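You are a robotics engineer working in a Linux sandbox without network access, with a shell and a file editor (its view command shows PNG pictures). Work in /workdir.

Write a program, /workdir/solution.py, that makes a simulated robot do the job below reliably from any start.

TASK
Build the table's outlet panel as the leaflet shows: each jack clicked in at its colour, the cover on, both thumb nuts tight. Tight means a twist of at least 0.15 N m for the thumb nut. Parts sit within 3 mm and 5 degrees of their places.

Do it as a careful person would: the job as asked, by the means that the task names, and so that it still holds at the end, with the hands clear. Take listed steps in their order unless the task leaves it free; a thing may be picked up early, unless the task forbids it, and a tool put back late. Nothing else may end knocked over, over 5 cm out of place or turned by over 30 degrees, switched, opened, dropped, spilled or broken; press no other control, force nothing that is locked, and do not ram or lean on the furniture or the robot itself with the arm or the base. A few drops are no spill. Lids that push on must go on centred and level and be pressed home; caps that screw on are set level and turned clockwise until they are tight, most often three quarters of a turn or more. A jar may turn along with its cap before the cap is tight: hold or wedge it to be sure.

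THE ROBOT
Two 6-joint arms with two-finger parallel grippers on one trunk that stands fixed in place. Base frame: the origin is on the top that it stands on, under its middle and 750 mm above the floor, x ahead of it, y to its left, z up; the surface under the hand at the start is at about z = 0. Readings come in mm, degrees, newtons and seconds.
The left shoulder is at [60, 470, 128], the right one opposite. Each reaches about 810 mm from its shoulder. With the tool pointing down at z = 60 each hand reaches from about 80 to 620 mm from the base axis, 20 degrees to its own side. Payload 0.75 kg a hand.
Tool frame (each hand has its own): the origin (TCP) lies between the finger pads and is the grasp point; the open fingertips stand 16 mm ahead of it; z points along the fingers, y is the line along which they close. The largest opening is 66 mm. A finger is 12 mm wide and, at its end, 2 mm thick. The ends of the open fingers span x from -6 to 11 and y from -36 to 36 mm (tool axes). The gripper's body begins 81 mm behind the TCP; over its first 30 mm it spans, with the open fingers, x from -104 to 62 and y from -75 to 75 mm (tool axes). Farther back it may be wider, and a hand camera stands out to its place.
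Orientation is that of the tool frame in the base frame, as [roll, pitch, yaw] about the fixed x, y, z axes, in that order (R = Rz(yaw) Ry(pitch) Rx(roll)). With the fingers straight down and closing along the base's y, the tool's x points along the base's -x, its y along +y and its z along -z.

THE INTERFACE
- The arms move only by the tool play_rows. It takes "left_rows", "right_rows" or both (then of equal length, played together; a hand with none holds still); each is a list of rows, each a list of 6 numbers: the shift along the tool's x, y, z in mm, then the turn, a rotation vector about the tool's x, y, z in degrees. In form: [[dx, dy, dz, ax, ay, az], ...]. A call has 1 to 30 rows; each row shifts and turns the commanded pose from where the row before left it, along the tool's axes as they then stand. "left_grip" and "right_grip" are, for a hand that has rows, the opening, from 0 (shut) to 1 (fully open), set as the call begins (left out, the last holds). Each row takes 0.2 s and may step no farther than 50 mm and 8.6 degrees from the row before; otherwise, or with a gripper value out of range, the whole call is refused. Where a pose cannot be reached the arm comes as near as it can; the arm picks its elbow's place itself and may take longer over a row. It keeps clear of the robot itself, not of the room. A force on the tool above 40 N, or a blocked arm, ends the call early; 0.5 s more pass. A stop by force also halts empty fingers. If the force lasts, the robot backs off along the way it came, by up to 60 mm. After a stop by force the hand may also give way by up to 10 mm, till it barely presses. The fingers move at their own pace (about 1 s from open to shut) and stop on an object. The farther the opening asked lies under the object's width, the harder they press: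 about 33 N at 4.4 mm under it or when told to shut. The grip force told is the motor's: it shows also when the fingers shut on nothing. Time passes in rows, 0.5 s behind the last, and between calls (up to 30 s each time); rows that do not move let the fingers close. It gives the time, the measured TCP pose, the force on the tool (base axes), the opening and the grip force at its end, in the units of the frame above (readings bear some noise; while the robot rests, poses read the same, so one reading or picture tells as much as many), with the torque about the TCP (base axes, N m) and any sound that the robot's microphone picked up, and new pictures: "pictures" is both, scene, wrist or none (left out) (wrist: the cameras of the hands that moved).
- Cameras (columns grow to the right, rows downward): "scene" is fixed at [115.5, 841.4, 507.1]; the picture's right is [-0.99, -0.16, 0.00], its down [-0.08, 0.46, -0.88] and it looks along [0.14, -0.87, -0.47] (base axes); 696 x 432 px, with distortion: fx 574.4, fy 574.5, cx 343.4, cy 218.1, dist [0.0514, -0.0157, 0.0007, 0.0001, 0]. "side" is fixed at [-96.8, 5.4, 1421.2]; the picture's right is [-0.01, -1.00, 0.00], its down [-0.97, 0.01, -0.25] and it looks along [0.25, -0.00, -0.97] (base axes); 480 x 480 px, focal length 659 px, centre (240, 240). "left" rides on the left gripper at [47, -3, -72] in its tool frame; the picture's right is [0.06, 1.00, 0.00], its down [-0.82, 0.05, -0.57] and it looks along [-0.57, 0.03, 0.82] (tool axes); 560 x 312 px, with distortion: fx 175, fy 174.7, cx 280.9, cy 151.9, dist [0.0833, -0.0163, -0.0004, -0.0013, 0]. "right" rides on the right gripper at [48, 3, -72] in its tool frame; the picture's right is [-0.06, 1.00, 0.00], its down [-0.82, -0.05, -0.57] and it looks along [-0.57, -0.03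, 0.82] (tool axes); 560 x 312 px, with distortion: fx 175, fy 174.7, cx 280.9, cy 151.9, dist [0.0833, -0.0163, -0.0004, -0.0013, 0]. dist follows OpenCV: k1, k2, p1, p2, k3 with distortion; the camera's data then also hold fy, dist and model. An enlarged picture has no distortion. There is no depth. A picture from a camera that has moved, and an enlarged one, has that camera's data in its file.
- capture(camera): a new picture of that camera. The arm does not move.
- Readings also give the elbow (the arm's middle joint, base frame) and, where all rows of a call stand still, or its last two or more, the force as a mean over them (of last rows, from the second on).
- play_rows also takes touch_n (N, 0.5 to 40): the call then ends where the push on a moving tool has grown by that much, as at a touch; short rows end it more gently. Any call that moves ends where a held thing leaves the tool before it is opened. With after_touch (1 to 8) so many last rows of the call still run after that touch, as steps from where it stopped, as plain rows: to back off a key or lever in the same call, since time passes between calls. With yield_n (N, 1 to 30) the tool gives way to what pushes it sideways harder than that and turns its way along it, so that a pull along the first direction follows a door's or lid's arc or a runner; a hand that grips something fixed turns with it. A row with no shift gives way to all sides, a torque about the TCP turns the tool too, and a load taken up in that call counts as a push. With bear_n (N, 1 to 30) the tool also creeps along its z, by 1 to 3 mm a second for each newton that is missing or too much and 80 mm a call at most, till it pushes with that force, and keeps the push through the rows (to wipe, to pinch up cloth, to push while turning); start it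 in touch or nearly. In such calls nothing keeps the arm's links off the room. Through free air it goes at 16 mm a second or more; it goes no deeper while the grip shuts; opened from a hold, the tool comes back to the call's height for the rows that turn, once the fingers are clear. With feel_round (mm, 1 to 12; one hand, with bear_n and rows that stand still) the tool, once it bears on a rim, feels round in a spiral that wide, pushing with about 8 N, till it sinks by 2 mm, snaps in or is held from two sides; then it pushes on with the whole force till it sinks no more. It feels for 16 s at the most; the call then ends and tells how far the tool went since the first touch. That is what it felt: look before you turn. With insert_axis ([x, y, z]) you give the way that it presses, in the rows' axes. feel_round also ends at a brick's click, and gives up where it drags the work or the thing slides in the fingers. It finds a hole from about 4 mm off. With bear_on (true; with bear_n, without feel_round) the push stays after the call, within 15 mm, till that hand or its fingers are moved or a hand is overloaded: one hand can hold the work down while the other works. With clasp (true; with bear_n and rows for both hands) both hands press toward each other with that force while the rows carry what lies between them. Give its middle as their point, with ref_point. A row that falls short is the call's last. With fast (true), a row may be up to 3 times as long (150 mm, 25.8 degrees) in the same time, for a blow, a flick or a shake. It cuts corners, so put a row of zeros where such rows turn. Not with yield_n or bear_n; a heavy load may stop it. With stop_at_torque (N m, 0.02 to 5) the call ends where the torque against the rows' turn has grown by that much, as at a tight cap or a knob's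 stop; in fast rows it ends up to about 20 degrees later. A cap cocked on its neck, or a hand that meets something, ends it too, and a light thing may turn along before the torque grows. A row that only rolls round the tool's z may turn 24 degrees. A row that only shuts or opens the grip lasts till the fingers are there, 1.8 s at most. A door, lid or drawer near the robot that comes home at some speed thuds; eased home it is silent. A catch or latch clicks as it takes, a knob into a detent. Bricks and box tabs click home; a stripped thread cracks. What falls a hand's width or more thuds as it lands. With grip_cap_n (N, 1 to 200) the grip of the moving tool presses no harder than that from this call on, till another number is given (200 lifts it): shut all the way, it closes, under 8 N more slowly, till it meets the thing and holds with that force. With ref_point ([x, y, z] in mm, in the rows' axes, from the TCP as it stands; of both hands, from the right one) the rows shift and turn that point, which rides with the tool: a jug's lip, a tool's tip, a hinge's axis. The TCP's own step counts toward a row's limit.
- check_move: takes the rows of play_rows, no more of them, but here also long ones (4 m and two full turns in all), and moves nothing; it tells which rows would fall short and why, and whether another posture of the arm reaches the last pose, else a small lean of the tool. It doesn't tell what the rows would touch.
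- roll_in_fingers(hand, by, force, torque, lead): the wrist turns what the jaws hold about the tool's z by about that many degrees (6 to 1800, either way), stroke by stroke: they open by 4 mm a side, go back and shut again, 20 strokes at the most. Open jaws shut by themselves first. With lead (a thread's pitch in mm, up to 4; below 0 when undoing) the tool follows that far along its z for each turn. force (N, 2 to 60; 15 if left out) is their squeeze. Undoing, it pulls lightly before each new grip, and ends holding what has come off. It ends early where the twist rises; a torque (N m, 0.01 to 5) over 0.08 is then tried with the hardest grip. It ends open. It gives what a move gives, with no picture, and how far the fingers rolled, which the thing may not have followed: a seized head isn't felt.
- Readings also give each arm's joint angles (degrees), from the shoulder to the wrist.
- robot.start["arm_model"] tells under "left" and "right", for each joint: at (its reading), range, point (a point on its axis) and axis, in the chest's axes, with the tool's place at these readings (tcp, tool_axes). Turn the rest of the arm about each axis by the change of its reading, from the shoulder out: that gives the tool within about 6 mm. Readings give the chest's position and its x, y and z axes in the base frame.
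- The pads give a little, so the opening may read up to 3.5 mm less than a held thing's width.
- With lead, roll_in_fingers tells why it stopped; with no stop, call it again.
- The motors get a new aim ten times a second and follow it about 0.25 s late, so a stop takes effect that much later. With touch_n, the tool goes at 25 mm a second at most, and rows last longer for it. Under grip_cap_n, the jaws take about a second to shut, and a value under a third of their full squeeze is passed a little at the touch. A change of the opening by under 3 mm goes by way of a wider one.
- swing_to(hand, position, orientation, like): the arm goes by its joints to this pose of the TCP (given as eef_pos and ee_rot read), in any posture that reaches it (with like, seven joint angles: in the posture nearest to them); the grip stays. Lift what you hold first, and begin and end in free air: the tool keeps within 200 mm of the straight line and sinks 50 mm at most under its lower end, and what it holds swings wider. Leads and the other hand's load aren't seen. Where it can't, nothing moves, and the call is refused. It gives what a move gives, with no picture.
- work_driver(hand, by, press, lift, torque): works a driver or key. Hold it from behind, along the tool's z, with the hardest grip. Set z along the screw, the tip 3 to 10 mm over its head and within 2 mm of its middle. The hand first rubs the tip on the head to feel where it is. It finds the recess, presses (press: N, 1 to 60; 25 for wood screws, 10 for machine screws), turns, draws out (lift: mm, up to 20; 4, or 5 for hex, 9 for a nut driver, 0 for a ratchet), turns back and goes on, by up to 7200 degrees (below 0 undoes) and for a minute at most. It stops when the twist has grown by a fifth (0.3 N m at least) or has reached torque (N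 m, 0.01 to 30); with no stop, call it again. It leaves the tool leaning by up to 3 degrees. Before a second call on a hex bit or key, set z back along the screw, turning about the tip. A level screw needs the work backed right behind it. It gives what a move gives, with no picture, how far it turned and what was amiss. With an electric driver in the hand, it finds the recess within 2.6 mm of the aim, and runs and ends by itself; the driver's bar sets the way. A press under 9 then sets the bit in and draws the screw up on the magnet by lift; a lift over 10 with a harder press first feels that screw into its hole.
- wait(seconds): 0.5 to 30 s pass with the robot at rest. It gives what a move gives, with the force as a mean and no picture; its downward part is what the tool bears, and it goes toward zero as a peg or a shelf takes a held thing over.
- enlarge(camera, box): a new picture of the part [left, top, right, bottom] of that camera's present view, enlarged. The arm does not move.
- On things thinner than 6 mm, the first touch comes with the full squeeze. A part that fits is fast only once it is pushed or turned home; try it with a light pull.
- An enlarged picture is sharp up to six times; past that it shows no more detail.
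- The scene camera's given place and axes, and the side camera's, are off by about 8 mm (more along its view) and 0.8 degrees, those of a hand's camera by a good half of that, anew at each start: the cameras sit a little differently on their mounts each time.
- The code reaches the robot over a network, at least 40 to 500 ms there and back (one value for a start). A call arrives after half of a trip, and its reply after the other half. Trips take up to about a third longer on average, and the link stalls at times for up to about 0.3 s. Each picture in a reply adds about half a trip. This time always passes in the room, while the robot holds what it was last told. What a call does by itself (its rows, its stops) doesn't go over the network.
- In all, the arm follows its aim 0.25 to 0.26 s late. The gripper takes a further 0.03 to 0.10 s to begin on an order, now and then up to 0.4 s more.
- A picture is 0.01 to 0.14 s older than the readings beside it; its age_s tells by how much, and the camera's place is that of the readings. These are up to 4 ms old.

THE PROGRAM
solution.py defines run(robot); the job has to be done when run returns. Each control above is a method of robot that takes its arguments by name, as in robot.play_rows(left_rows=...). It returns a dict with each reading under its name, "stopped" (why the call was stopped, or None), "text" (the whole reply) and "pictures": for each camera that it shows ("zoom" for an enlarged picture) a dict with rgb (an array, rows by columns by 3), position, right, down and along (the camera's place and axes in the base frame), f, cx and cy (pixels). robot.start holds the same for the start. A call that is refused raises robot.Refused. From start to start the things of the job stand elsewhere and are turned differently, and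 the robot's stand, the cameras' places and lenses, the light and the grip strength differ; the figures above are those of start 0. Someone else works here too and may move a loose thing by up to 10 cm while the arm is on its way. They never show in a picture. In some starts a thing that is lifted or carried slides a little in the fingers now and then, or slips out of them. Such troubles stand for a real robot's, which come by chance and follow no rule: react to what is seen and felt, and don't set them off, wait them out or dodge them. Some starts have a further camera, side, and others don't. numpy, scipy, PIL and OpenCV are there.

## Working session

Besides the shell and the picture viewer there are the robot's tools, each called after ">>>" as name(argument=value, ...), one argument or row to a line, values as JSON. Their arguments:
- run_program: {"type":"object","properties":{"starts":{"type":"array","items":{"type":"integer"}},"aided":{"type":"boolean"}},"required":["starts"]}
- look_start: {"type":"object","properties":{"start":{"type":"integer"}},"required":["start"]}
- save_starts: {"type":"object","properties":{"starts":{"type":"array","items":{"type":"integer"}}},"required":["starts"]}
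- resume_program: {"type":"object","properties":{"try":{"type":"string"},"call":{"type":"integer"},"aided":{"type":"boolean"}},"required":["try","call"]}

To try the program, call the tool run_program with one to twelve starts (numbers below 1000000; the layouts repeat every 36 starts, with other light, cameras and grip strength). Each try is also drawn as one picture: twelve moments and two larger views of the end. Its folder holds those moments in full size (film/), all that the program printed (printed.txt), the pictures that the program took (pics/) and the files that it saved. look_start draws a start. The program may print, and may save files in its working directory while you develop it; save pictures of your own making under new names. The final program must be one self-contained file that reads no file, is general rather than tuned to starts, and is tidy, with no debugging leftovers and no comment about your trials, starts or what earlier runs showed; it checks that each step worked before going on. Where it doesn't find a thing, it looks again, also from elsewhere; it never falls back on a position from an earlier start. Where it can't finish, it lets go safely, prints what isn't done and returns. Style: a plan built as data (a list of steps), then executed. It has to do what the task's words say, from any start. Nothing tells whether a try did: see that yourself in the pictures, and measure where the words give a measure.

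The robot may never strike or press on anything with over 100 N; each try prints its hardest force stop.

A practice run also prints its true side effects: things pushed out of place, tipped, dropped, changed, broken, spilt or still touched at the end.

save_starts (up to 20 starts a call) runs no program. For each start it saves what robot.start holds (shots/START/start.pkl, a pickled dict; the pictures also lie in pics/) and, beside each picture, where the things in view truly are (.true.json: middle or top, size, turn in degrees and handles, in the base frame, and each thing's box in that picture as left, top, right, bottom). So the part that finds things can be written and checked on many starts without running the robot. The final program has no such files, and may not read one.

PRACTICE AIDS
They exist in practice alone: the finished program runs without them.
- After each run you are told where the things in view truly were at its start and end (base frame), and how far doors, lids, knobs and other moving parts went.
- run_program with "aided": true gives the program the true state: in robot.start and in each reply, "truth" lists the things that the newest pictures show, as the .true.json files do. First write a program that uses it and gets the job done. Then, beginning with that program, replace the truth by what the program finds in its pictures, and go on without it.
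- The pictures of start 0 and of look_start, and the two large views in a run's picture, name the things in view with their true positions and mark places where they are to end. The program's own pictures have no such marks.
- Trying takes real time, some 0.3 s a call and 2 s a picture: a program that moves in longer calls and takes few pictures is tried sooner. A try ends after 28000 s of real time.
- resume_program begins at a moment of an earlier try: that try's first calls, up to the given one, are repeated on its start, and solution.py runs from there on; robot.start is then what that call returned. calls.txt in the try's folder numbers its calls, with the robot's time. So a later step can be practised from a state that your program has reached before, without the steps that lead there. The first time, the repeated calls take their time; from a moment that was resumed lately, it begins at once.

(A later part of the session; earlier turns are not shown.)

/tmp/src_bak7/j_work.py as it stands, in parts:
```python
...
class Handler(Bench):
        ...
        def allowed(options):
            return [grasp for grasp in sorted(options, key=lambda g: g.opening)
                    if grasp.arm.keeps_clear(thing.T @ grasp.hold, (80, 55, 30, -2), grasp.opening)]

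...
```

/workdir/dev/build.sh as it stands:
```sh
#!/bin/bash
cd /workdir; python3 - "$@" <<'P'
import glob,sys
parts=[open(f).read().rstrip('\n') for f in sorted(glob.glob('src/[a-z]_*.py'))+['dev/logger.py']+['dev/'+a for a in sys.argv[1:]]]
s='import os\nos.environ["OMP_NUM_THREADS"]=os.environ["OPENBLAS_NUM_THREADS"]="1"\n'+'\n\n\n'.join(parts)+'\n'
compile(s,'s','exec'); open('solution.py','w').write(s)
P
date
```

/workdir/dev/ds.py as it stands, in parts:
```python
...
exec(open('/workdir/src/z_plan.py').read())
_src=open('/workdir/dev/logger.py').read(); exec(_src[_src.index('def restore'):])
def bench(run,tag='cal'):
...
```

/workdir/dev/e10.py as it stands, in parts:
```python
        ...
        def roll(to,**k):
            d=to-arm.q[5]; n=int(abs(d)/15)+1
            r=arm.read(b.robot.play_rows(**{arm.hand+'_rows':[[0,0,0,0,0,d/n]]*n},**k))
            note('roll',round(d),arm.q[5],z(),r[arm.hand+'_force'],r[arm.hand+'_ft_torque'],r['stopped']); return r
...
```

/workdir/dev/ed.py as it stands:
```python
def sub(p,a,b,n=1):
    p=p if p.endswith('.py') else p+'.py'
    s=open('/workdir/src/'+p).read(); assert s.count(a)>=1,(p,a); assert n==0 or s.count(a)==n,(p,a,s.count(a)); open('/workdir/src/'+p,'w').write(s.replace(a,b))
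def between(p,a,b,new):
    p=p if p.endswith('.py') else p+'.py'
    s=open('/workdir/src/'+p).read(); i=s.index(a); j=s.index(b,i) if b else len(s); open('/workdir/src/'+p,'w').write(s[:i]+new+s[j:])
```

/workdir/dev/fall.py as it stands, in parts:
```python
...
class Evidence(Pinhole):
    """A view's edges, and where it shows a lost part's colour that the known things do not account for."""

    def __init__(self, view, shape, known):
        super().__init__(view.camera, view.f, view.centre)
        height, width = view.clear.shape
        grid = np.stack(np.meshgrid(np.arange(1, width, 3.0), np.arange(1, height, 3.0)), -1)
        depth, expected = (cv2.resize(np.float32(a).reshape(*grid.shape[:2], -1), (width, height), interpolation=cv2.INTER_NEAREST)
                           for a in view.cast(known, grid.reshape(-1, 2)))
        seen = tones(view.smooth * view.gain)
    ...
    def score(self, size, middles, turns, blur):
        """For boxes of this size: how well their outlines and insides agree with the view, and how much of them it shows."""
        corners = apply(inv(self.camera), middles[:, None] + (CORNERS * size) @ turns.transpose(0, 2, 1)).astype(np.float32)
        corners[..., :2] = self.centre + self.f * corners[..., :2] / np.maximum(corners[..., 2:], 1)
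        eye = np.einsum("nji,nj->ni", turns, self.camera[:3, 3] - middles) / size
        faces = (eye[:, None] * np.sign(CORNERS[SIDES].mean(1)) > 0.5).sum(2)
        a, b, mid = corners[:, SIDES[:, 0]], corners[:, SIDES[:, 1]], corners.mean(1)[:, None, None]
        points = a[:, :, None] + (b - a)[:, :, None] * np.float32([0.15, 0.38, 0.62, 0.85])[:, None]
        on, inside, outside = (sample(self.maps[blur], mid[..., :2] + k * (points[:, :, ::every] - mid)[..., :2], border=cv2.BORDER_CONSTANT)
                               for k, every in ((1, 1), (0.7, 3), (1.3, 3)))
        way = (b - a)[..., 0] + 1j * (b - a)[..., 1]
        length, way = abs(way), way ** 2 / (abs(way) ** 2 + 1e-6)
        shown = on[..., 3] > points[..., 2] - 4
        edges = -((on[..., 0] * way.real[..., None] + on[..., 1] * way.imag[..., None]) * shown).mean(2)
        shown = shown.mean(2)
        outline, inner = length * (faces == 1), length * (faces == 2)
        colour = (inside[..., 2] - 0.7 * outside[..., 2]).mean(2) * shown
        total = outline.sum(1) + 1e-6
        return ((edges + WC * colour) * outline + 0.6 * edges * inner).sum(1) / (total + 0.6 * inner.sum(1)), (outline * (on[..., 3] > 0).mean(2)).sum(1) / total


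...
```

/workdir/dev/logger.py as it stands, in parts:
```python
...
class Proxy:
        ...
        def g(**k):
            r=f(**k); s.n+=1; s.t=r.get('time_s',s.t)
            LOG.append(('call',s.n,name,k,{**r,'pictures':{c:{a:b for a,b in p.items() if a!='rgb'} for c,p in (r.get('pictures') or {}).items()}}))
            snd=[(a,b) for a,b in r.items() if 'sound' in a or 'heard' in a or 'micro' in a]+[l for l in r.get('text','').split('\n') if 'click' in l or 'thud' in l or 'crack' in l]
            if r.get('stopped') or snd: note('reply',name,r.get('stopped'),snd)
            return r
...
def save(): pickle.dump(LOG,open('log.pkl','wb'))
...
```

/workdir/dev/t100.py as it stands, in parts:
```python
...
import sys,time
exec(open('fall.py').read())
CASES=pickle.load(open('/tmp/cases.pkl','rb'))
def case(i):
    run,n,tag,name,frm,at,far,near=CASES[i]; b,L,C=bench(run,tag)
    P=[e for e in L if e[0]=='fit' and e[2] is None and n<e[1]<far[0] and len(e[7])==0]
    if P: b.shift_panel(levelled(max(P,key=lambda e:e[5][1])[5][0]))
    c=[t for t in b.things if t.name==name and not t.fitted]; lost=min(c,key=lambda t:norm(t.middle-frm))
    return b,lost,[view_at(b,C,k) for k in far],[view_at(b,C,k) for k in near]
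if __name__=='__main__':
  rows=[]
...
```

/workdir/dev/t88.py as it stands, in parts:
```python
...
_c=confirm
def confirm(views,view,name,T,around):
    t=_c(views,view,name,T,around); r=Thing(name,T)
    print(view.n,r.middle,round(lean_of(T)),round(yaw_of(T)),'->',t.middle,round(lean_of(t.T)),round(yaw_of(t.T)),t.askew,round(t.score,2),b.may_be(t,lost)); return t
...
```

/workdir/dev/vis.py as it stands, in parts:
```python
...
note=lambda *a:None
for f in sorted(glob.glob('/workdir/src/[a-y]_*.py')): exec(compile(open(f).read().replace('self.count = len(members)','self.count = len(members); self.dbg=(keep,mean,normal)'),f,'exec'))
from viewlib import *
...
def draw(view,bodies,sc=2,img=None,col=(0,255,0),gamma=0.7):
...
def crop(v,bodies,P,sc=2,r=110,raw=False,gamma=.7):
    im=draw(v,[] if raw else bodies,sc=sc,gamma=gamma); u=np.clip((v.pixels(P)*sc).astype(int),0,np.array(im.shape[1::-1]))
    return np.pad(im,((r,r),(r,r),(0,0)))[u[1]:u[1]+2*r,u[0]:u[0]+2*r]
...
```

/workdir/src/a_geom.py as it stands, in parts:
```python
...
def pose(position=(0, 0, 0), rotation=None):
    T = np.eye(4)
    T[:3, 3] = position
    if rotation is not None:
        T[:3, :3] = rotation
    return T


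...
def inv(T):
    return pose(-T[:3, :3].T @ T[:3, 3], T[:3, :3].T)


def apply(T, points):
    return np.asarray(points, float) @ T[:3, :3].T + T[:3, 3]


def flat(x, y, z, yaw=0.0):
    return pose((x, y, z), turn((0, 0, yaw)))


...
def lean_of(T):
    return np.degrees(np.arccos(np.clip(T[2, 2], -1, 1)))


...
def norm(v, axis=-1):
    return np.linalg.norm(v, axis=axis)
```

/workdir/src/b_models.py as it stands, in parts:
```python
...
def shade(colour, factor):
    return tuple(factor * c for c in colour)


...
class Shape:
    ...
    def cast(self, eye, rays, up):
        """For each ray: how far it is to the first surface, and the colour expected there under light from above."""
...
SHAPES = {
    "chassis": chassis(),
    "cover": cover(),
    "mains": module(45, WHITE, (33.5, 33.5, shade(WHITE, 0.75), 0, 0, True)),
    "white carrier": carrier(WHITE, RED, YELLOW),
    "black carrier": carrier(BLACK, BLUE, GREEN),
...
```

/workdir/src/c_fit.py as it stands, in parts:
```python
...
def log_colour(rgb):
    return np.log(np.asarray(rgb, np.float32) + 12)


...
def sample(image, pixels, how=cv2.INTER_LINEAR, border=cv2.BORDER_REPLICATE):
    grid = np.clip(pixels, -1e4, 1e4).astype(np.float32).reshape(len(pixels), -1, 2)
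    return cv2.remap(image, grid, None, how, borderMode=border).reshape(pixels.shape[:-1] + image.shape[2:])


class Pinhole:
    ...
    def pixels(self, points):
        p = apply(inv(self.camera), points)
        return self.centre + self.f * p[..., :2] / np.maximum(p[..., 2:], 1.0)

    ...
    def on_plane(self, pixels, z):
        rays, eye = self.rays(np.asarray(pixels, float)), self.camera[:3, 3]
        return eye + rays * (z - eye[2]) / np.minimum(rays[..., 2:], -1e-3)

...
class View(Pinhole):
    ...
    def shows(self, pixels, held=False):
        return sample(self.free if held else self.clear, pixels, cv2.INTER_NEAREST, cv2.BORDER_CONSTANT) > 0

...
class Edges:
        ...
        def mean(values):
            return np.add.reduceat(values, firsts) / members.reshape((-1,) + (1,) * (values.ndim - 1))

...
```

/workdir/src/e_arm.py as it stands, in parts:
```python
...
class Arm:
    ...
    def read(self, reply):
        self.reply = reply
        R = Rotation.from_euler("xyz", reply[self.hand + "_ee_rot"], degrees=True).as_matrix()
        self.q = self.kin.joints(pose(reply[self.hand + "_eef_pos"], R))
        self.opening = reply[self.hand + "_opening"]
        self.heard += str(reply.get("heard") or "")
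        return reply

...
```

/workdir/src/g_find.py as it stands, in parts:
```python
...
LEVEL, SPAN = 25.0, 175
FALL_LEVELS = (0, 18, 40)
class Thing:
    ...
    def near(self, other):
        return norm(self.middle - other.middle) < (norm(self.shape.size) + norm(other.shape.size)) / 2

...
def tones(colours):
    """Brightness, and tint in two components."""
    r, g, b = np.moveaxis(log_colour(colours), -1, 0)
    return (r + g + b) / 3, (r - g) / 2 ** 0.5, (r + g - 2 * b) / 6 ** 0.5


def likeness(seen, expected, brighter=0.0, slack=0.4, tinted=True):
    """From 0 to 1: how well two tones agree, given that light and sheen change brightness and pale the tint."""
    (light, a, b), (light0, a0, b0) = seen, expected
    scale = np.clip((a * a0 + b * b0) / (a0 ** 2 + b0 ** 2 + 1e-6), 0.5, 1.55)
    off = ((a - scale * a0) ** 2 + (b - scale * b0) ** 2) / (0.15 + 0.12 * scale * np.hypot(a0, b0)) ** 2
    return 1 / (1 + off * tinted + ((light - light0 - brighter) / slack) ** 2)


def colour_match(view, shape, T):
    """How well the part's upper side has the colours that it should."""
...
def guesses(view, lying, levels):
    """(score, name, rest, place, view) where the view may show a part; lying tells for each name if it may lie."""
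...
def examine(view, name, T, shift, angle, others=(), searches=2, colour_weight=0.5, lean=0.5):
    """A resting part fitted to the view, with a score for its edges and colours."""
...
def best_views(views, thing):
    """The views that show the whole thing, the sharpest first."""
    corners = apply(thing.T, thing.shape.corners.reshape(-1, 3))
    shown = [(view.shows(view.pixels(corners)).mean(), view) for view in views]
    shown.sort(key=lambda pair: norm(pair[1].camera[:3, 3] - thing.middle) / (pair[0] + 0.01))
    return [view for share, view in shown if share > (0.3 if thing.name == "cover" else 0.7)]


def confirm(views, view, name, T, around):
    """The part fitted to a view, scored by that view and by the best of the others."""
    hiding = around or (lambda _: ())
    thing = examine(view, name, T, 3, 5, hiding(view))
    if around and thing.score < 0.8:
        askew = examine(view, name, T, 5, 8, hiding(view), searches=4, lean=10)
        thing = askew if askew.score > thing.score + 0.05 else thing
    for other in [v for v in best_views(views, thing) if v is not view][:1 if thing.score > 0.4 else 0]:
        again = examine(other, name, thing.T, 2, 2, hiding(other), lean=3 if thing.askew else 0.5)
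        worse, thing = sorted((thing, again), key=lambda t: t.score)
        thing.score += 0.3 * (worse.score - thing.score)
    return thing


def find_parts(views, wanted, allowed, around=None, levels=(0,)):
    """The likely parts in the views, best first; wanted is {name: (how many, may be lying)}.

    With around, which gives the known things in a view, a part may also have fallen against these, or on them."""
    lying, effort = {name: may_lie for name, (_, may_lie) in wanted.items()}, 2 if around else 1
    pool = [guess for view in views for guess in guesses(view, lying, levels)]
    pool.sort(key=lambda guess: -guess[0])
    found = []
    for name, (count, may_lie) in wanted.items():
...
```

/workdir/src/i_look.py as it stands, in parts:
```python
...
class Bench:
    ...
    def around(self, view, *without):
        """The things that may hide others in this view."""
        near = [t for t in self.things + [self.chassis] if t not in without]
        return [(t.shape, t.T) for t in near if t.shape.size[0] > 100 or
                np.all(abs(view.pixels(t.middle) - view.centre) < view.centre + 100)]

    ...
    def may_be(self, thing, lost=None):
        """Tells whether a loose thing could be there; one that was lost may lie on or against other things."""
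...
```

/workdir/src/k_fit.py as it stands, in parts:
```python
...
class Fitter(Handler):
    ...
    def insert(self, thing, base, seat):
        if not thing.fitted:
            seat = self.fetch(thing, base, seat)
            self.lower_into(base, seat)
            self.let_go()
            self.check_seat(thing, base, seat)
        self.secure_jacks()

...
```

View /tmp/a.png

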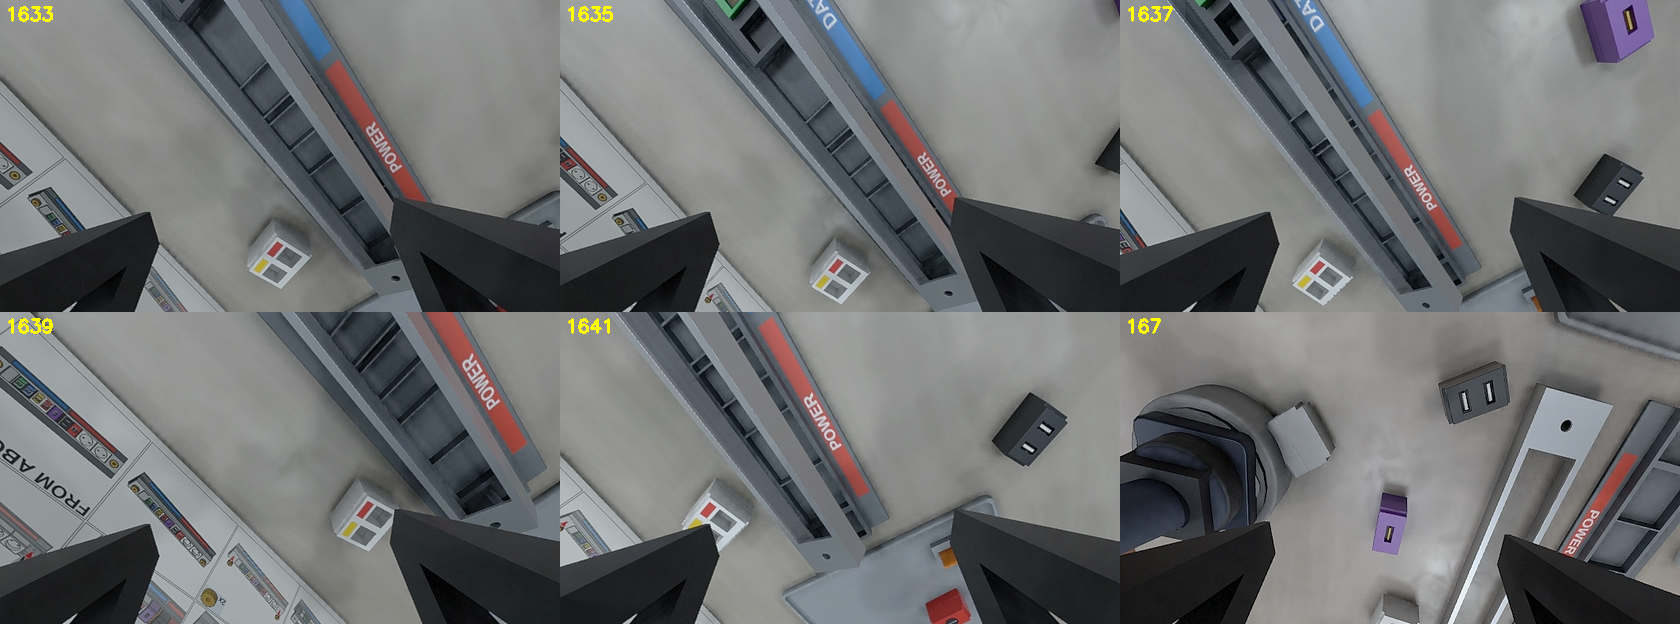

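```bash
cd /workdir; cat > src/gg_fall.py <<'E'
# ---------------------------------------------------------------- finding a part that has fallen

SQUARE_TURNS = Rotation.create_group("O").as_matrix()
BLURS = (3.0, 2.0, 1.2)


class Prism:
    """A part's rough body about its middle: its corners, its sides, and the planes that meet at each side."""

    def __init__(self, name):
        count, self.size = 10 if name == "nut" else 4, SHAPES[name].size - (0, 0, 2 * (name == "nut"))
        angles = (np.arange(count) + 0.5) * 2 * np.pi / count
        ring = np.c_[np.cos(angles), np.sin(angles)] / np.cos(np.pi / count) ** (count == 4)
        self.corners = np.array([(x, y, z) for z in (-1, 1) for x, y in ring]) * self.size / 2
        walls = [(*(ring[k] + ring[k - 1]) / norm(ring[k] + ring[k - 1]) ** 2 * 2, 0) for k in range(count)]
        self.planes = np.array(walls + [(0, 0, -1), (0, 0, 1)]) / (self.size / 2)
        pairs = [((k - 1) % count, k) for k in range(count)]
        self.sides = np.array([(j + end * count, k + end * count) for end in (0, 1) for j, k in pairs] + [(j, j + count) for j, _ in pairs])
        self.faces = np.array([(k, count + end) for end in (0, 1) for _, k in pairs] + pairs)


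class Evidence(Pinhole):
    """A view's edges, and where it shows a lost part's colour that the known things do not account for."""

    def __init__(self, view, shape, known):
        super().__init__(view.camera, view.f, view.centre)
        self.view, (height, width) = view, view.clear.shape
        grid = np.stack(np.meshgrid(np.arange(1, width, 3.0), np.arange(1, height, 3.0)), -1)
        depth, expected = (cv2.resize(np.float32(a).reshape(*grid.shape[:2], -1), (width, height), interpolation=cv2.INTER_NEAREST)
                           for a in view.cast(known, grid.reshape(-1, 2)))
        seen, expected = tones(view.smooth * view.gain), np.array(tones(expected))
        own = np.maximum(*(likeness(seen, tones(shade(shape.main_colour, light)), slack=0.35) for light in (1, 0.6)))
        explained = np.max([likeness(seen, np.roll(expected, shift, (1, 2)), -0.1, 0.45) for shift in product((-2, 2), repeat=2)], 0)
        self.new = np.float32(own * (1.15 - explained)) * view.clear
        self.depth = np.minimum(maximum_filter(depth, 5), 1e4) * view.clear
        down_, across = np.gradient(cv2.GaussianBlur(log_colour(view.smooth), (0, 0), 0.6), axis=(0, 1))
        edge = ((across + 1j * down_) ** 2).sum(2)
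        edge = np.dstack([edge.real, edge.imag]) * (view.clear / (abs(edge) + 0.003))[..., None]
        self.maps = {blur: np.float32(np.dstack([cv2.GaussianBlur(edge, (0, 0), blur) * (0.6 + 0.4 * blur),
                                                 cv2.GaussianBlur(self.new, (0, 0), blur), self.depth])) for blur in BLURS}

    def patch_at(self, points, radius):
        """How well the colour marks a round patch at each point; NaN where the view does not show the point."""
        radius *= self.f / norm(self.on_plane(self.centre, LEVEL) - self.camera[:3, 3])
        inner, outer = (cv2.GaussianBlur(self.new, (0, 0), k * radius) / (cv2.GaussianBlur(np.float32(self.view.clear), (0, 0), k * radius) + 0.05)
                        for k in (0.5, 1.5))
        uv, depth = self.pixels(points), apply(inv(self.camera), points)[..., 2]
        shown = sample(self.depth, uv, cv2.INTER_NEAREST, cv2.BORDER_CONSTANT) > np.maximum(depth - 5, 0)
        return np.where(shown, sample(inner - 0.7 * outer, uv), np.nan)

    def score(self, prism, middles, turns, blur):
        """For the prism at many poses: how well its edges and colour agree with the view, and how much of it that shows."""
        corners = np.float32(apply(inv(self.camera), middles[:, None] + prism.corners @ turns.transpose(0, 2, 1)))
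        corners[..., :2] = self.centre + self.f * corners[..., :2] / np.maximum(corners[..., 2:], 1)
        facing = (np.einsum("nji,nj->ni", turns, self.camera[:3, 3] - middles) @ prism.planes.T > 1)[:, prism.faces].sum(2)
        a, b, middle = corners[:, prism.sides[:, 0]], corners[:, prism.sides[:, 1]], corners.mean(1)[:, None, None, :2]
        points = a[:, :, None] + (b - a)[:, :, None] * np.float32([[0.15], [0.38], [0.62], [0.85]])
        on, inside, outside = (sample(self.maps[blur], middle + k * (points[:, :, ::every, :2] - middle), border=cv2.BORDER_CONSTANT)
                               for k, every in ((1, 1), (0.7, 3), (1.3, 3)))
        way, shown = (b - a)[..., 0] + 1j * (b - a)[..., 1], on[..., 3] > points[..., 2] - 4
        doubled = (way ** 2 / (abs(way) ** 2 + 1e-6))[..., None]
        edges = -((on[..., 0] * doubled.real + on[..., 1] * doubled.imag) * shown).mean(2)
        colour = (inside[..., 2] - 0.7 * outside[..., 2]).mean(2) * shown.mean(2)
        outline, inner = abs(way) * (facing == 1) + 1e-6, 0.6 * abs(way) * (facing == 2)
        return (((edges + colour) * outline + edges * inner).sum(1) / (outline + inner).sum(1),
                (outline * (on[..., 3] > 0).mean(2)).sum(1) / outline.sum(1))


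def likely_places(evidence, name, allowed):
    """Where the views agree on a patch of the lost part's colour, or show a rectangle like one of its faces."""
    size, centres = SHAPES[name].size, np.array([e.on_plane(e.centre, LEVEL)[:2] for e in evidence])
    grid = np.stack(np.meshgrid(*(np.arange(lo - 200, hi + 200, 5) for lo, hi in zip(centres.min(0), centres.max(0))),
                                np.arange(size.min() / 2 + 2, 66, 8), indexing="ij"), -1)
    seen = np.array([e.patch_at(grid, size.mean() / 2) for e in evidence])
    score = np.nansum(seen, 0) / (np.isfinite(seen).sum(0) + 0.5) - 0.0003 * grid[..., 2]
    peaks = (score == maximum_filter(score, (7, 7, 99))) & (score > 0.02)
    rectangles = sorted((guess for e in evidence for guess in guesses(e.view, {name: True}, FALL_LEVELS)), key=lambda guess: -guess[0])
    places = []
    for points, count in ((grid[peaks][np.argsort(-score[peaks])], 4), ((Thing(name, g[3] @ g[2]).middle for g in rectangles), 9)):
        for point in points:
            if len(places) < count and allowed(point) and all(norm(point - p) > 0.4 * size.mean() for p in places):
                places.append(point)
    return places


def tumble(evidence, prism, near):
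    """The pose near this point, turned any way, in which the prism agrees best with the views."""
    rng = np.random.default_rng(0)
    middles, turns = near + rng.normal(0, prism.size.mean() / 9, (4000, 3)) * (1, 1, 1.5), Rotation.random(4000, rng).as_matrix()
    for blur, keep, angle in zip(np.repeat(BLURS, 2), (100, 50, 25, 12, 6, 1), (9, 7, 5, 3, 2, 0)):
        scores, shown = np.sum([e.score(prism, middles, turns, blur) for e in evidence], 0)
        buried = np.maximum(-(turns[:, 2] @ prism.corners.T).min(1) - middles[:, 2] - 2, 0)
        parents = np.resize(np.argsort(buried / 20 - scores / (shown + 0.3))[:keep], 1200)
        noise = angle * rng.standard_normal((2, 1200, 3)) * (np.arange(1200) >= keep)[:, None]
        middles = middles[parents] + noise[0] * (1, 1, 1.5) / 3
        turns = turns[parents] @ Rotation.from_rotvec(noise[1], degrees=True).as_matrix()
    return pose(middles[0], turns[0])


def fallen_at(evidence, name, near, around, effort):
    """The ways in which the part may have come to lie near this point, fitted to the views and scored."""
    shape, prism, views = SHAPES[name], Prism(name), [e.view for e in evidence]
    body, options = tumble([e for e in evidence if e.view.shows(e.pixels(near[None]))[0]] or evidence, prism, near), []
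    for R in SQUARE_TURNS:
        if abs(abs(R @ shape.size) - shape.size).max() < (5.5 if name != "nut" or abs(R[0, 0]) else -1):
            rough = Thing(name, body @ pose(rotation=R) @ pose((0, 0, prism.size[2] / 2 - shape.size[2])))
            shown = best_views(views, rough)[:2]
            options += [(np.mean([colour_match(view, shape, rough.T) for view in shown]), shown[0], rough.T)] if shown else []
    return [confirm(views, view, name, T, around) for _, view, T in sorted(options, key=lambda option: -option[0])[:effort]]
E
sed -i 's#src/\[a-z\]_\*.py#src/[a-z]*_*.py#' dev/build.sh; sed -i 's#src/\[a-y\]_\*.py#src/[a-y]*_*.py#' dev/vis.py
python3 - <<'E'
import sys; sys.path.insert(0,'/workdir/dev')
from ed import *
between('g_find','def confirm(','def find_parts(','''def laid_flat(thing):
    """The thing's pose, with the face that is most nearly down laid level."""
    R, up = thing.T[:3, :3], np.sign(thing.T[2, :3]) * (np.arange(3) == abs(thing.T[2, :3]).argmax())
    R = Rotation.align_vectors([(0, 0, 1)], [R @ up])[0].as_matrix() @ R
    return pose(thing.middle - R[:, 2] * thing.shape.size[2] / 2, R)


def confirm(views, view, name, T, around=None):
    """The part fitted to a view, scored by that view and by the best of the others.

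    With around, which gives the known things in a view, the part may also lean on these."""
    hiding, rough = around or (lambda _: ()), Thing(name, T)
    if name == "nut":
        T = T @ flat(0, 0, 0, np.degrees(np.arctan2(-T[2, 0], T[2, 1])))
    ways = [examine(view, name, T, 3, 5, hiding(view), searches=3, lean=10 if name == "cover" else 5)] if around else []
    if abs(T[2, :3]).max() > 0.97:
        ways.append(examine(view, name, laid_flat(Thing(name, T)), 3, 5, hiding(view)))
    thing = max(ways, key=lambda t: t.score - 0.05 * t.askew)
    for other in [v for v in best_views(views, thing) if v is not view][:1 if thing.score > 0.4 else 0]:
        again = examine(other, name, thing.T, 2, 2, hiding(other), lean=3 if thing.askew else 0.5)
        worse, thing = sorted((thing, again), key=lambda t: t.score)
        thing.score += 0.3 * (worse.score - thing.score)
    return thing


''')
sub('g_find','hiding, rough = around or (lambda _: ()), Thing(name, T)','hiding = around or (lambda _: ())')
E
cd dev; cat > t101.py <<'E'
from t100 import *
for f in sorted(glob.glob('/workdir/src/g*_*.py')): exec(compile(open(f).read(),f,'exec'))
rows=[]
for i in map(int,sys.argv[2:]):
    b,lost,V,W=case(i); t0=time.time(); sh=lost.shape; ar=lambda v:b.around(v,lost)
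    E=[Evidence(v,sh,ar(v)) for v in V]; t1=time.time()
    P=likely_places(E,lost.name,lambda p:100<p[0]<b.leaflet.foot+40); t2=time.time(); R=[]
    for k,p in enumerate(P):
        F=fallen_at(E,lost.name,p,ar,3)
        if F: t=max(F,key=lambda t:t.score); R.append((t.score,k,t,b.may_be(t,lost)))
    R.sort(key=lambda r:-r[0]); t3=time.time()
    print(i,lost.name,'t %.0f %.0f %.0f'%(t1-t0,t2-t1,t3-t2),' | '.join('#%d %.2f %s l%d%s%s'%(k,s,t.middle.round().astype(int),lean_of(t.T),'a'*t.askew,'' if ok else ' X') for s,k,t,ok in R[:4]),flush=True)
    t=R[0][2]; ims=[crop(v,[(sh,t.T)],t.middle,sc=2 if 'jack' in lost.name or lost.name=='nut' else 1.3,r=70) for v in (best_views(V,t)+V)[:2]]
    ims=np.ascontiguousarray(np.hstack(ims)); cv2.putText(ims,str(i),(3,16),0,.6,(255,255,0),2); rows.append(ims)
while len(rows)%4: rows.append(rows[0]*0)
Image.fromarray(np.vstack([np.hstack(rows[i:i+4]) for i in range(0,len(rows),4)])).save(sys.argv[1])
E
sed -i "s/^exec(open('fall.py').read())//" t100.py
export OMP_NUM_THREADS=1; (python3 t101.py /tmp/a1.png 1 2 9 10 12 13 14 17 > /tmp/o1 2>&1 & python3 t101.py /tmp/a2.png 18 20 21 22 24 26 28 27 > /tmp/o2 2>&1; wait); cat /tmp/o1 /tmp/o2; python3 -c "
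from PIL import Image; import numpy as np
Image.fromarray(np.vstack([np.array(Image.open('/tmp/a%d.png'%k)) for k in (1,2)])).save('/tmp/a.png')"
```

```text
1 black carrier t 2 9 39 #0 0.74 [416 102  21] l13a | #2 0.73 [416 102  21] l13a | #7 0.43 [351  84  32] l0 X | #6 0.41 [360  82  16] l15a X
2 mains t 2 9 29 #8 0.78 [323 117  37] l26a | #4 0.50 [279 151  28] l4a X | #1 0.39 [433 -24  32] l112a | #6 0.38 [280 153  55] l18a X
9 yellow jack t 1 4 22 #0 0.76 [ 323 -224   12] l94a | #7 0.72 [ 323 -225   10] l94a | #6 0.72 [ 323 -224   28] l94a X | #4 0.67 [ 324 -224   15] l97a
10 end block t 2 7 23 #7 0.70 [ 400 -231   27] l1a X | #8 0.58 [ 390 -228   51] l9a X | #1 0.40 [ 296 -319   24] l14a | #5 0.37 [ 398 -168   34] l124a
12 black carrier t 1 5 24 #4 0.68 [153 -50  21] l89 | #5 0.65 [152 -49  27] l89a | #6 0.38 [328 -44  44] l19a | #0 0.35 [155 -46  41] l1a X
13 blue jack t 1 4 15 #2 0.72 [ 328 -310   17] l65a | #1 0.67 [ 330 -312    7] l93a X | #0 0.62 [ 328 -532   16] l90 | #4 0.62 [ 329 -532   14] l90
14 blank t 1 5 16 #0 0.57 [198 -46  36] l108a X | #1 0.35 [237 154  28] l7a | #3 0.30 [235  78  29] l25a X | #4 0.15 [246  91  42] l76a
17 nut t 1 5 19 #7 0.43 [ 355 -275   12] l9a | #6 0.39 [ 349 -276   31] l9a X | #8 0.36 [ 353 -276   23] l0 X | #0 0.35 [ 351 -274   17] l10a
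18 charger t 1 5 14 #6 0.45 [392   4  32] l21a X | #8 0.44 [381   6  57] l21a X | #1 0.40 [342  66  29] l0 | #4 0.33 [394  -2  25] l25a
20 nut t 1 5 19 #5 0.20 [366  50  19] l157a | #2 0.04 [388 -21  48] l148a X | #0 0.00 [379  30  20] l108a X | #1 0.00 [390  92  23] l119a X
21 nut t 1 5 18 #4 0.26 [ 350 -267   14] l9a | #0 0.23 [ 350 -266   11] l0 | #6 0.23 [ 349 -266   15] l0 | #7 0.22 [ 347 -267   34] l8a X
22 barrier t 1 3 23 #5 0.84 [292 140  16] l89 X | #6 0.84 [292 140  18] l89 X | #7 0.84 [292 140  16] l89 X | #4 0.84 [292 140  15] l89 X
24 black carrier t 1 6 20 #0 0.78 [176  15  23] l90 | #4 0.71 [176  15  23] l90 | #8 0.43 [342  32  38] l30a | #6 0.43 [344  50  38] l70a
26 yellow jack t 1 5 13 #5 0.42 [ 348 -228   33] l92a X | #7 0.30 [ 371 -221   35] l98a X | #0 0.28 [ 364 -228   59] l95a | #6 0.26 [ 363 -227   60] l89
28 black carrier t 1 6 19 #2 0.45 [ 406 -131   21] l114a X | #6 0.39 [ 407 -139   26] l0 X | #8 0.38 [ 405 -134   42] l1 | #4 0.36 [ 407 -139   26] l0 X
27 end block t 1 4 20 #4 0.91 [ 187 -216   15] l6a | #0 0.91 [ 188 -215   13] l7a | #6 0.90 [ 188 -216   11] l0a | #8 0.62 [ 186 -219   39] l0 X
```

View /tmp/a.png

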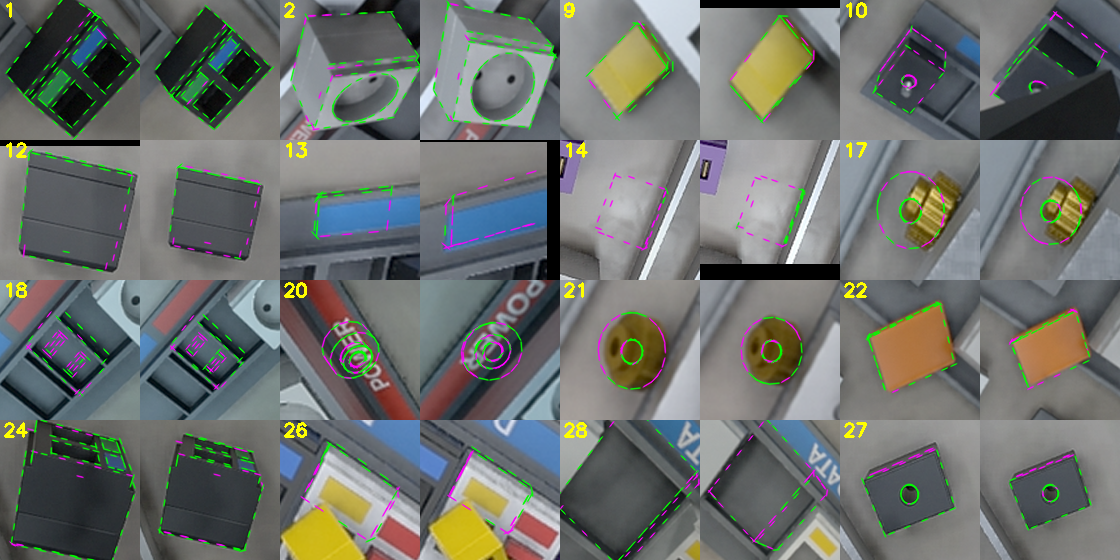

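```bash
cd /workdir/dev; python3 - <<'E'
import sys; sys.path.insert(0,'/workdir/dev')
from ed import *
between('gg_fall','def tumble(',None,'''def tumble(evidence, prism, near):
    """The (score, pose) near this point, turned any way, in which the prism agrees best with the views."""
    rng, evidence = np.random.default_rng(0), [e for e in evidence if e.view.shows(e.pixels(near[None]))[0]][:4] or evidence
    middles, turns = near + rng.normal(0, prism.size.mean() / 9, (4000, 3)) * (1, 1, 2), Rotation.random(4000, rng).as_matrix()
    for blur, keep, angle in zip(np.repeat(BLURS, 3), (200, 100, 60, 40, 25, 15, 10, 5, 1), (10, 9, 8, 6, 5, 4, 3, 2, 0)):
        scores, shown = np.sum([e.score(prism, middles, turns, blur) for e in evidence], 0)
        scores = scores / (shown + 0.3) - np.maximum(-(turns[:, 2] @ prism.corners.T).min(1) - middles[:, 2] - 2, 0) / 20
        parents = np.resize(np.argsort(-scores)[:keep], 1000)
        noise = angle * rng.standard_normal((2, 1000, 3)) * (np.arange(1000) >= keep)[:, None] * rng.uniform(0.2, 1.2, (2, 1000, 1))
        middles = middles[parents] + noise[0] * (1, 1, 2) / 3
        turns = turns[parents] @ Rotation.from_rotvec(noise[1], degrees=True).as_matrix()
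    return scores.max(), pose(middles[0], turns[0])
''')
E
cat > t102.py <<'E'
from t100 import *
TRUE={1:(416,102),2:(323,117),9:(323,-225),10:(178,-314),12:(152,-49),13:(330,-532),14:(240,88),17:(355,-272),18:(344,60),21:(350,-266),22:(292,141),24:(176,15),26:(365,-226),27:(187,-216),28:(311,-75),3:(292,310),5:(227,143),6:(499,214),8:(187,43),11:(360,129)}
if __name__=='__main__':
  rows=[]
  for i in map(int,sys.argv[2:]):
    b,lost,V,W=case(i); t0=time.time(); sh=lost.shape; ar=lambda v:b.around(v,lost); pr=Prism(lost.name)
    E=[Evidence(v,sh,ar(v)) for v in V]; t1=time.time()
    P=likely_places(E,lost.name,lambda p:100<p[0]<b.leaflet.foot+40); t2=time.time(); R=[]
    for k,p in enumerate(P):
        s,T=tumble(E,pr,p); t=Thing(lost.name,T@pose((0,0,pr.size[2]/2-sh.size[2]))); R.append((s,k,t,b.may_be(t,lost),T))
    R.sort(key=lambda r:-r[0]); t3=time.time()
    print(i,lost.name[:9],'t%.0f'%(t3-t2),' | '.join('#%d %.2f %s l%d%s'%(k,s,('T z%d'%t.middle[2] if norm(t.middle[:2]-TRUE[i])<12 else t.middle.round().astype(int)),np.degrees(np.arccos(abs(t.T[2,:3]).max())),'' if ok else ' X') for s,k,t,ok,_ in R[:5]),flush=True)
    t,T=([r for r in R if norm(r[2].middle[:2]-TRUE[i])<12]+R)[0][2::2]; ims=[]
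    for v in (best_views(V,t)+V)[:2]:
        sc=2 if 'jack' in lost.name or lost.name=='nut' else 1.2
        im=draw(v,[],sc=sc); c=v.pixels(apply(T,pr.corners))*sc+.5
        for a,bb in pr.sides: cv2.line(im,tuple((c[a]*16).astype(int)),tuple((c[bb]*16).astype(int)),(0,255,0),1,cv2.LINE_AA,4)
        u=np.clip((v.pixels(t.middle)*sc).astype(int),0,np.array(im.shape[1::-1])); r=70
        ims.append(np.pad(im,((r,r),(r,r),(0,0)))[u[1]:u[1]+2*r,u[0]:u[0]+2*r])
    ims=np.ascontiguousarray(np.hstack(ims)); cv2.putText(ims,str(i),(3,16),0,.6,(255,255,0),2); rows.append(ims)
  while len(rows)%4: rows.append(rows[0]*0)
  Image.fromarray(np.vstack([np.hstack(rows[i:i+4]) for i in range(0,len(rows),4)])).save(sys.argv[1])
E
cat > two.sh <<'E'
export OMP_NUM_THREADS=1; (python3 $1 /tmp/a1.png $2 > /tmp/o1 2>&1 & python3 $1 /tmp/a2.png $3 > /tmp/o2 2>&1; wait); cat /tmp/o1 /tmp/o2; python3 -c "
from PIL import Image; import numpy as np
Image.fromarray(np.vstack([np.array(Image.open('/tmp/a%d.png'%k)) for k in (1,2)])).save('/tmp/a.png')"
E
bash two.sh t102.py "1 2 9 10 12 13 14 17" "18 21 22 24 26 28 27 6"
```

```text
1 black car t9 #0 0.98 T z24 l8 | #2 0.91 T z35 l9 X | #6 0.84 [352  82  22] l11 X | #4 0.84 [353  83  22] l11 X | #8 0.83 [351  86  27] l7 X
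2 mains t8 #2 0.74 [376 -72  33] l16 | #0 0.73 [335 113  30] l14 X | #8 0.66 T z32 l23 | #4 0.52 [282 151  22] l4 X | #5 0.52 [282 151  21] l4 X
9 yellow ja t5 #7 1.53 T z8 l3 | #0 1.52 T z7 l4 | #4 1.52 T z8 l4 | #6 1.51 T z10 l5 | #5 1.45 T z18 l3
10 end block t4 #2 0.88 T z21 l4 | #0 0.78 [ 285 -192   24] l28 | #6 0.71 [ 397 -167   25] l40 | #5 0.70 [ 395 -169   29] l38 | #4 0.61 [ 388 -174   37] l44
12 black car t6 #4 1.03 T z21 l6 | #5 1.02 T z22 l1 | #0 0.83 T z26 l4 | #6 0.71 [327 -46  36] l16 | #8 0.70 [319 -44  50] l20
13 blue jack t6 #5 1.27 T z14 l8 | #4 1.27 T z16 l9 | #0 1.26 T z14 l8 | #7 1.23 T z23 l7 X | #6 1.21 T z21 l12 X
14 blank t7 #2 0.62 [281  -7  32] l46 | #8 0.61 T z27 l33 X | #7 0.61 T z27 l33 X | #1 0.57 [237 157  31] l1 X | #5 0.55 T z17 l3 X
17 nut t20 #4 0.65 T z11 l8 X | #5 0.64 T z9 l9 X | #7 0.64 T z9 l9 X | #0 0.64 T z10 l8 X | #8 0.64 T z7 l7 X
18 charger t4 #4 0.93 [395  -1  25] l25 | #5 0.90 [393 -29  26] l28 | #2 0.87 [406 146  26] l34 X | #7 0.87 [391 -26  31] l29 | #6 0.85 [389   3  37] l22
21 nut t10 #0 0.92 T z10 l9 | #5 0.83 T z10 l9 | #6 0.83 T z12 l8 | #4 0.83 T z12 l7 | #8 0.82 T z14 l9
22 barrier t4 #5 1.52 T z14 l4 X | #0 1.52 T z13 l7 X | #4 1.52 T z12 l2 X | #7 1.52 T z14 l7 X | #6 1.52 T z15 l7 X
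24 black car t5 #4 1.24 T z24 l16 | #0 1.18 T z25 l16 | #8 0.78 [329   3  37] l49 X | #1 0.76 [341 -82  38] l46 X | #7 0.68 [340 -12  42] l28
26 yellow ja t7 #8 1.23 T z56 l12 | #0 1.23 T z57 l13 | #7 1.16 T z51 l16 | #6 1.07 T z62 l17 | #4 0.93 T z55 l6
28 black car t8 #0 0.94 T z26 l43 | #4 0.89 [ 408 -133   31] l11 | #6 0.89 [ 408 -133   31] l11 | #8 0.88 [ 408 -132   32] l11 | #5 0.86 [ 409 -133   35] l15
27 end block t6 #6 1.28 T z16 l8 | #4 1.28 T z16 l8 | #0 1.28 T z16 l8 | #8 1.25 T z22 l9 | #3 0.80 [ 350 -245   23] l34 X
6 white car t6 #8 0.95 T z29 l21 | #6 0.94 T z31 l21 | #1 0.87 T z34 l7 | #7 0.82 T z33 l16 | #3 0.68 [378 102  27] l23
```

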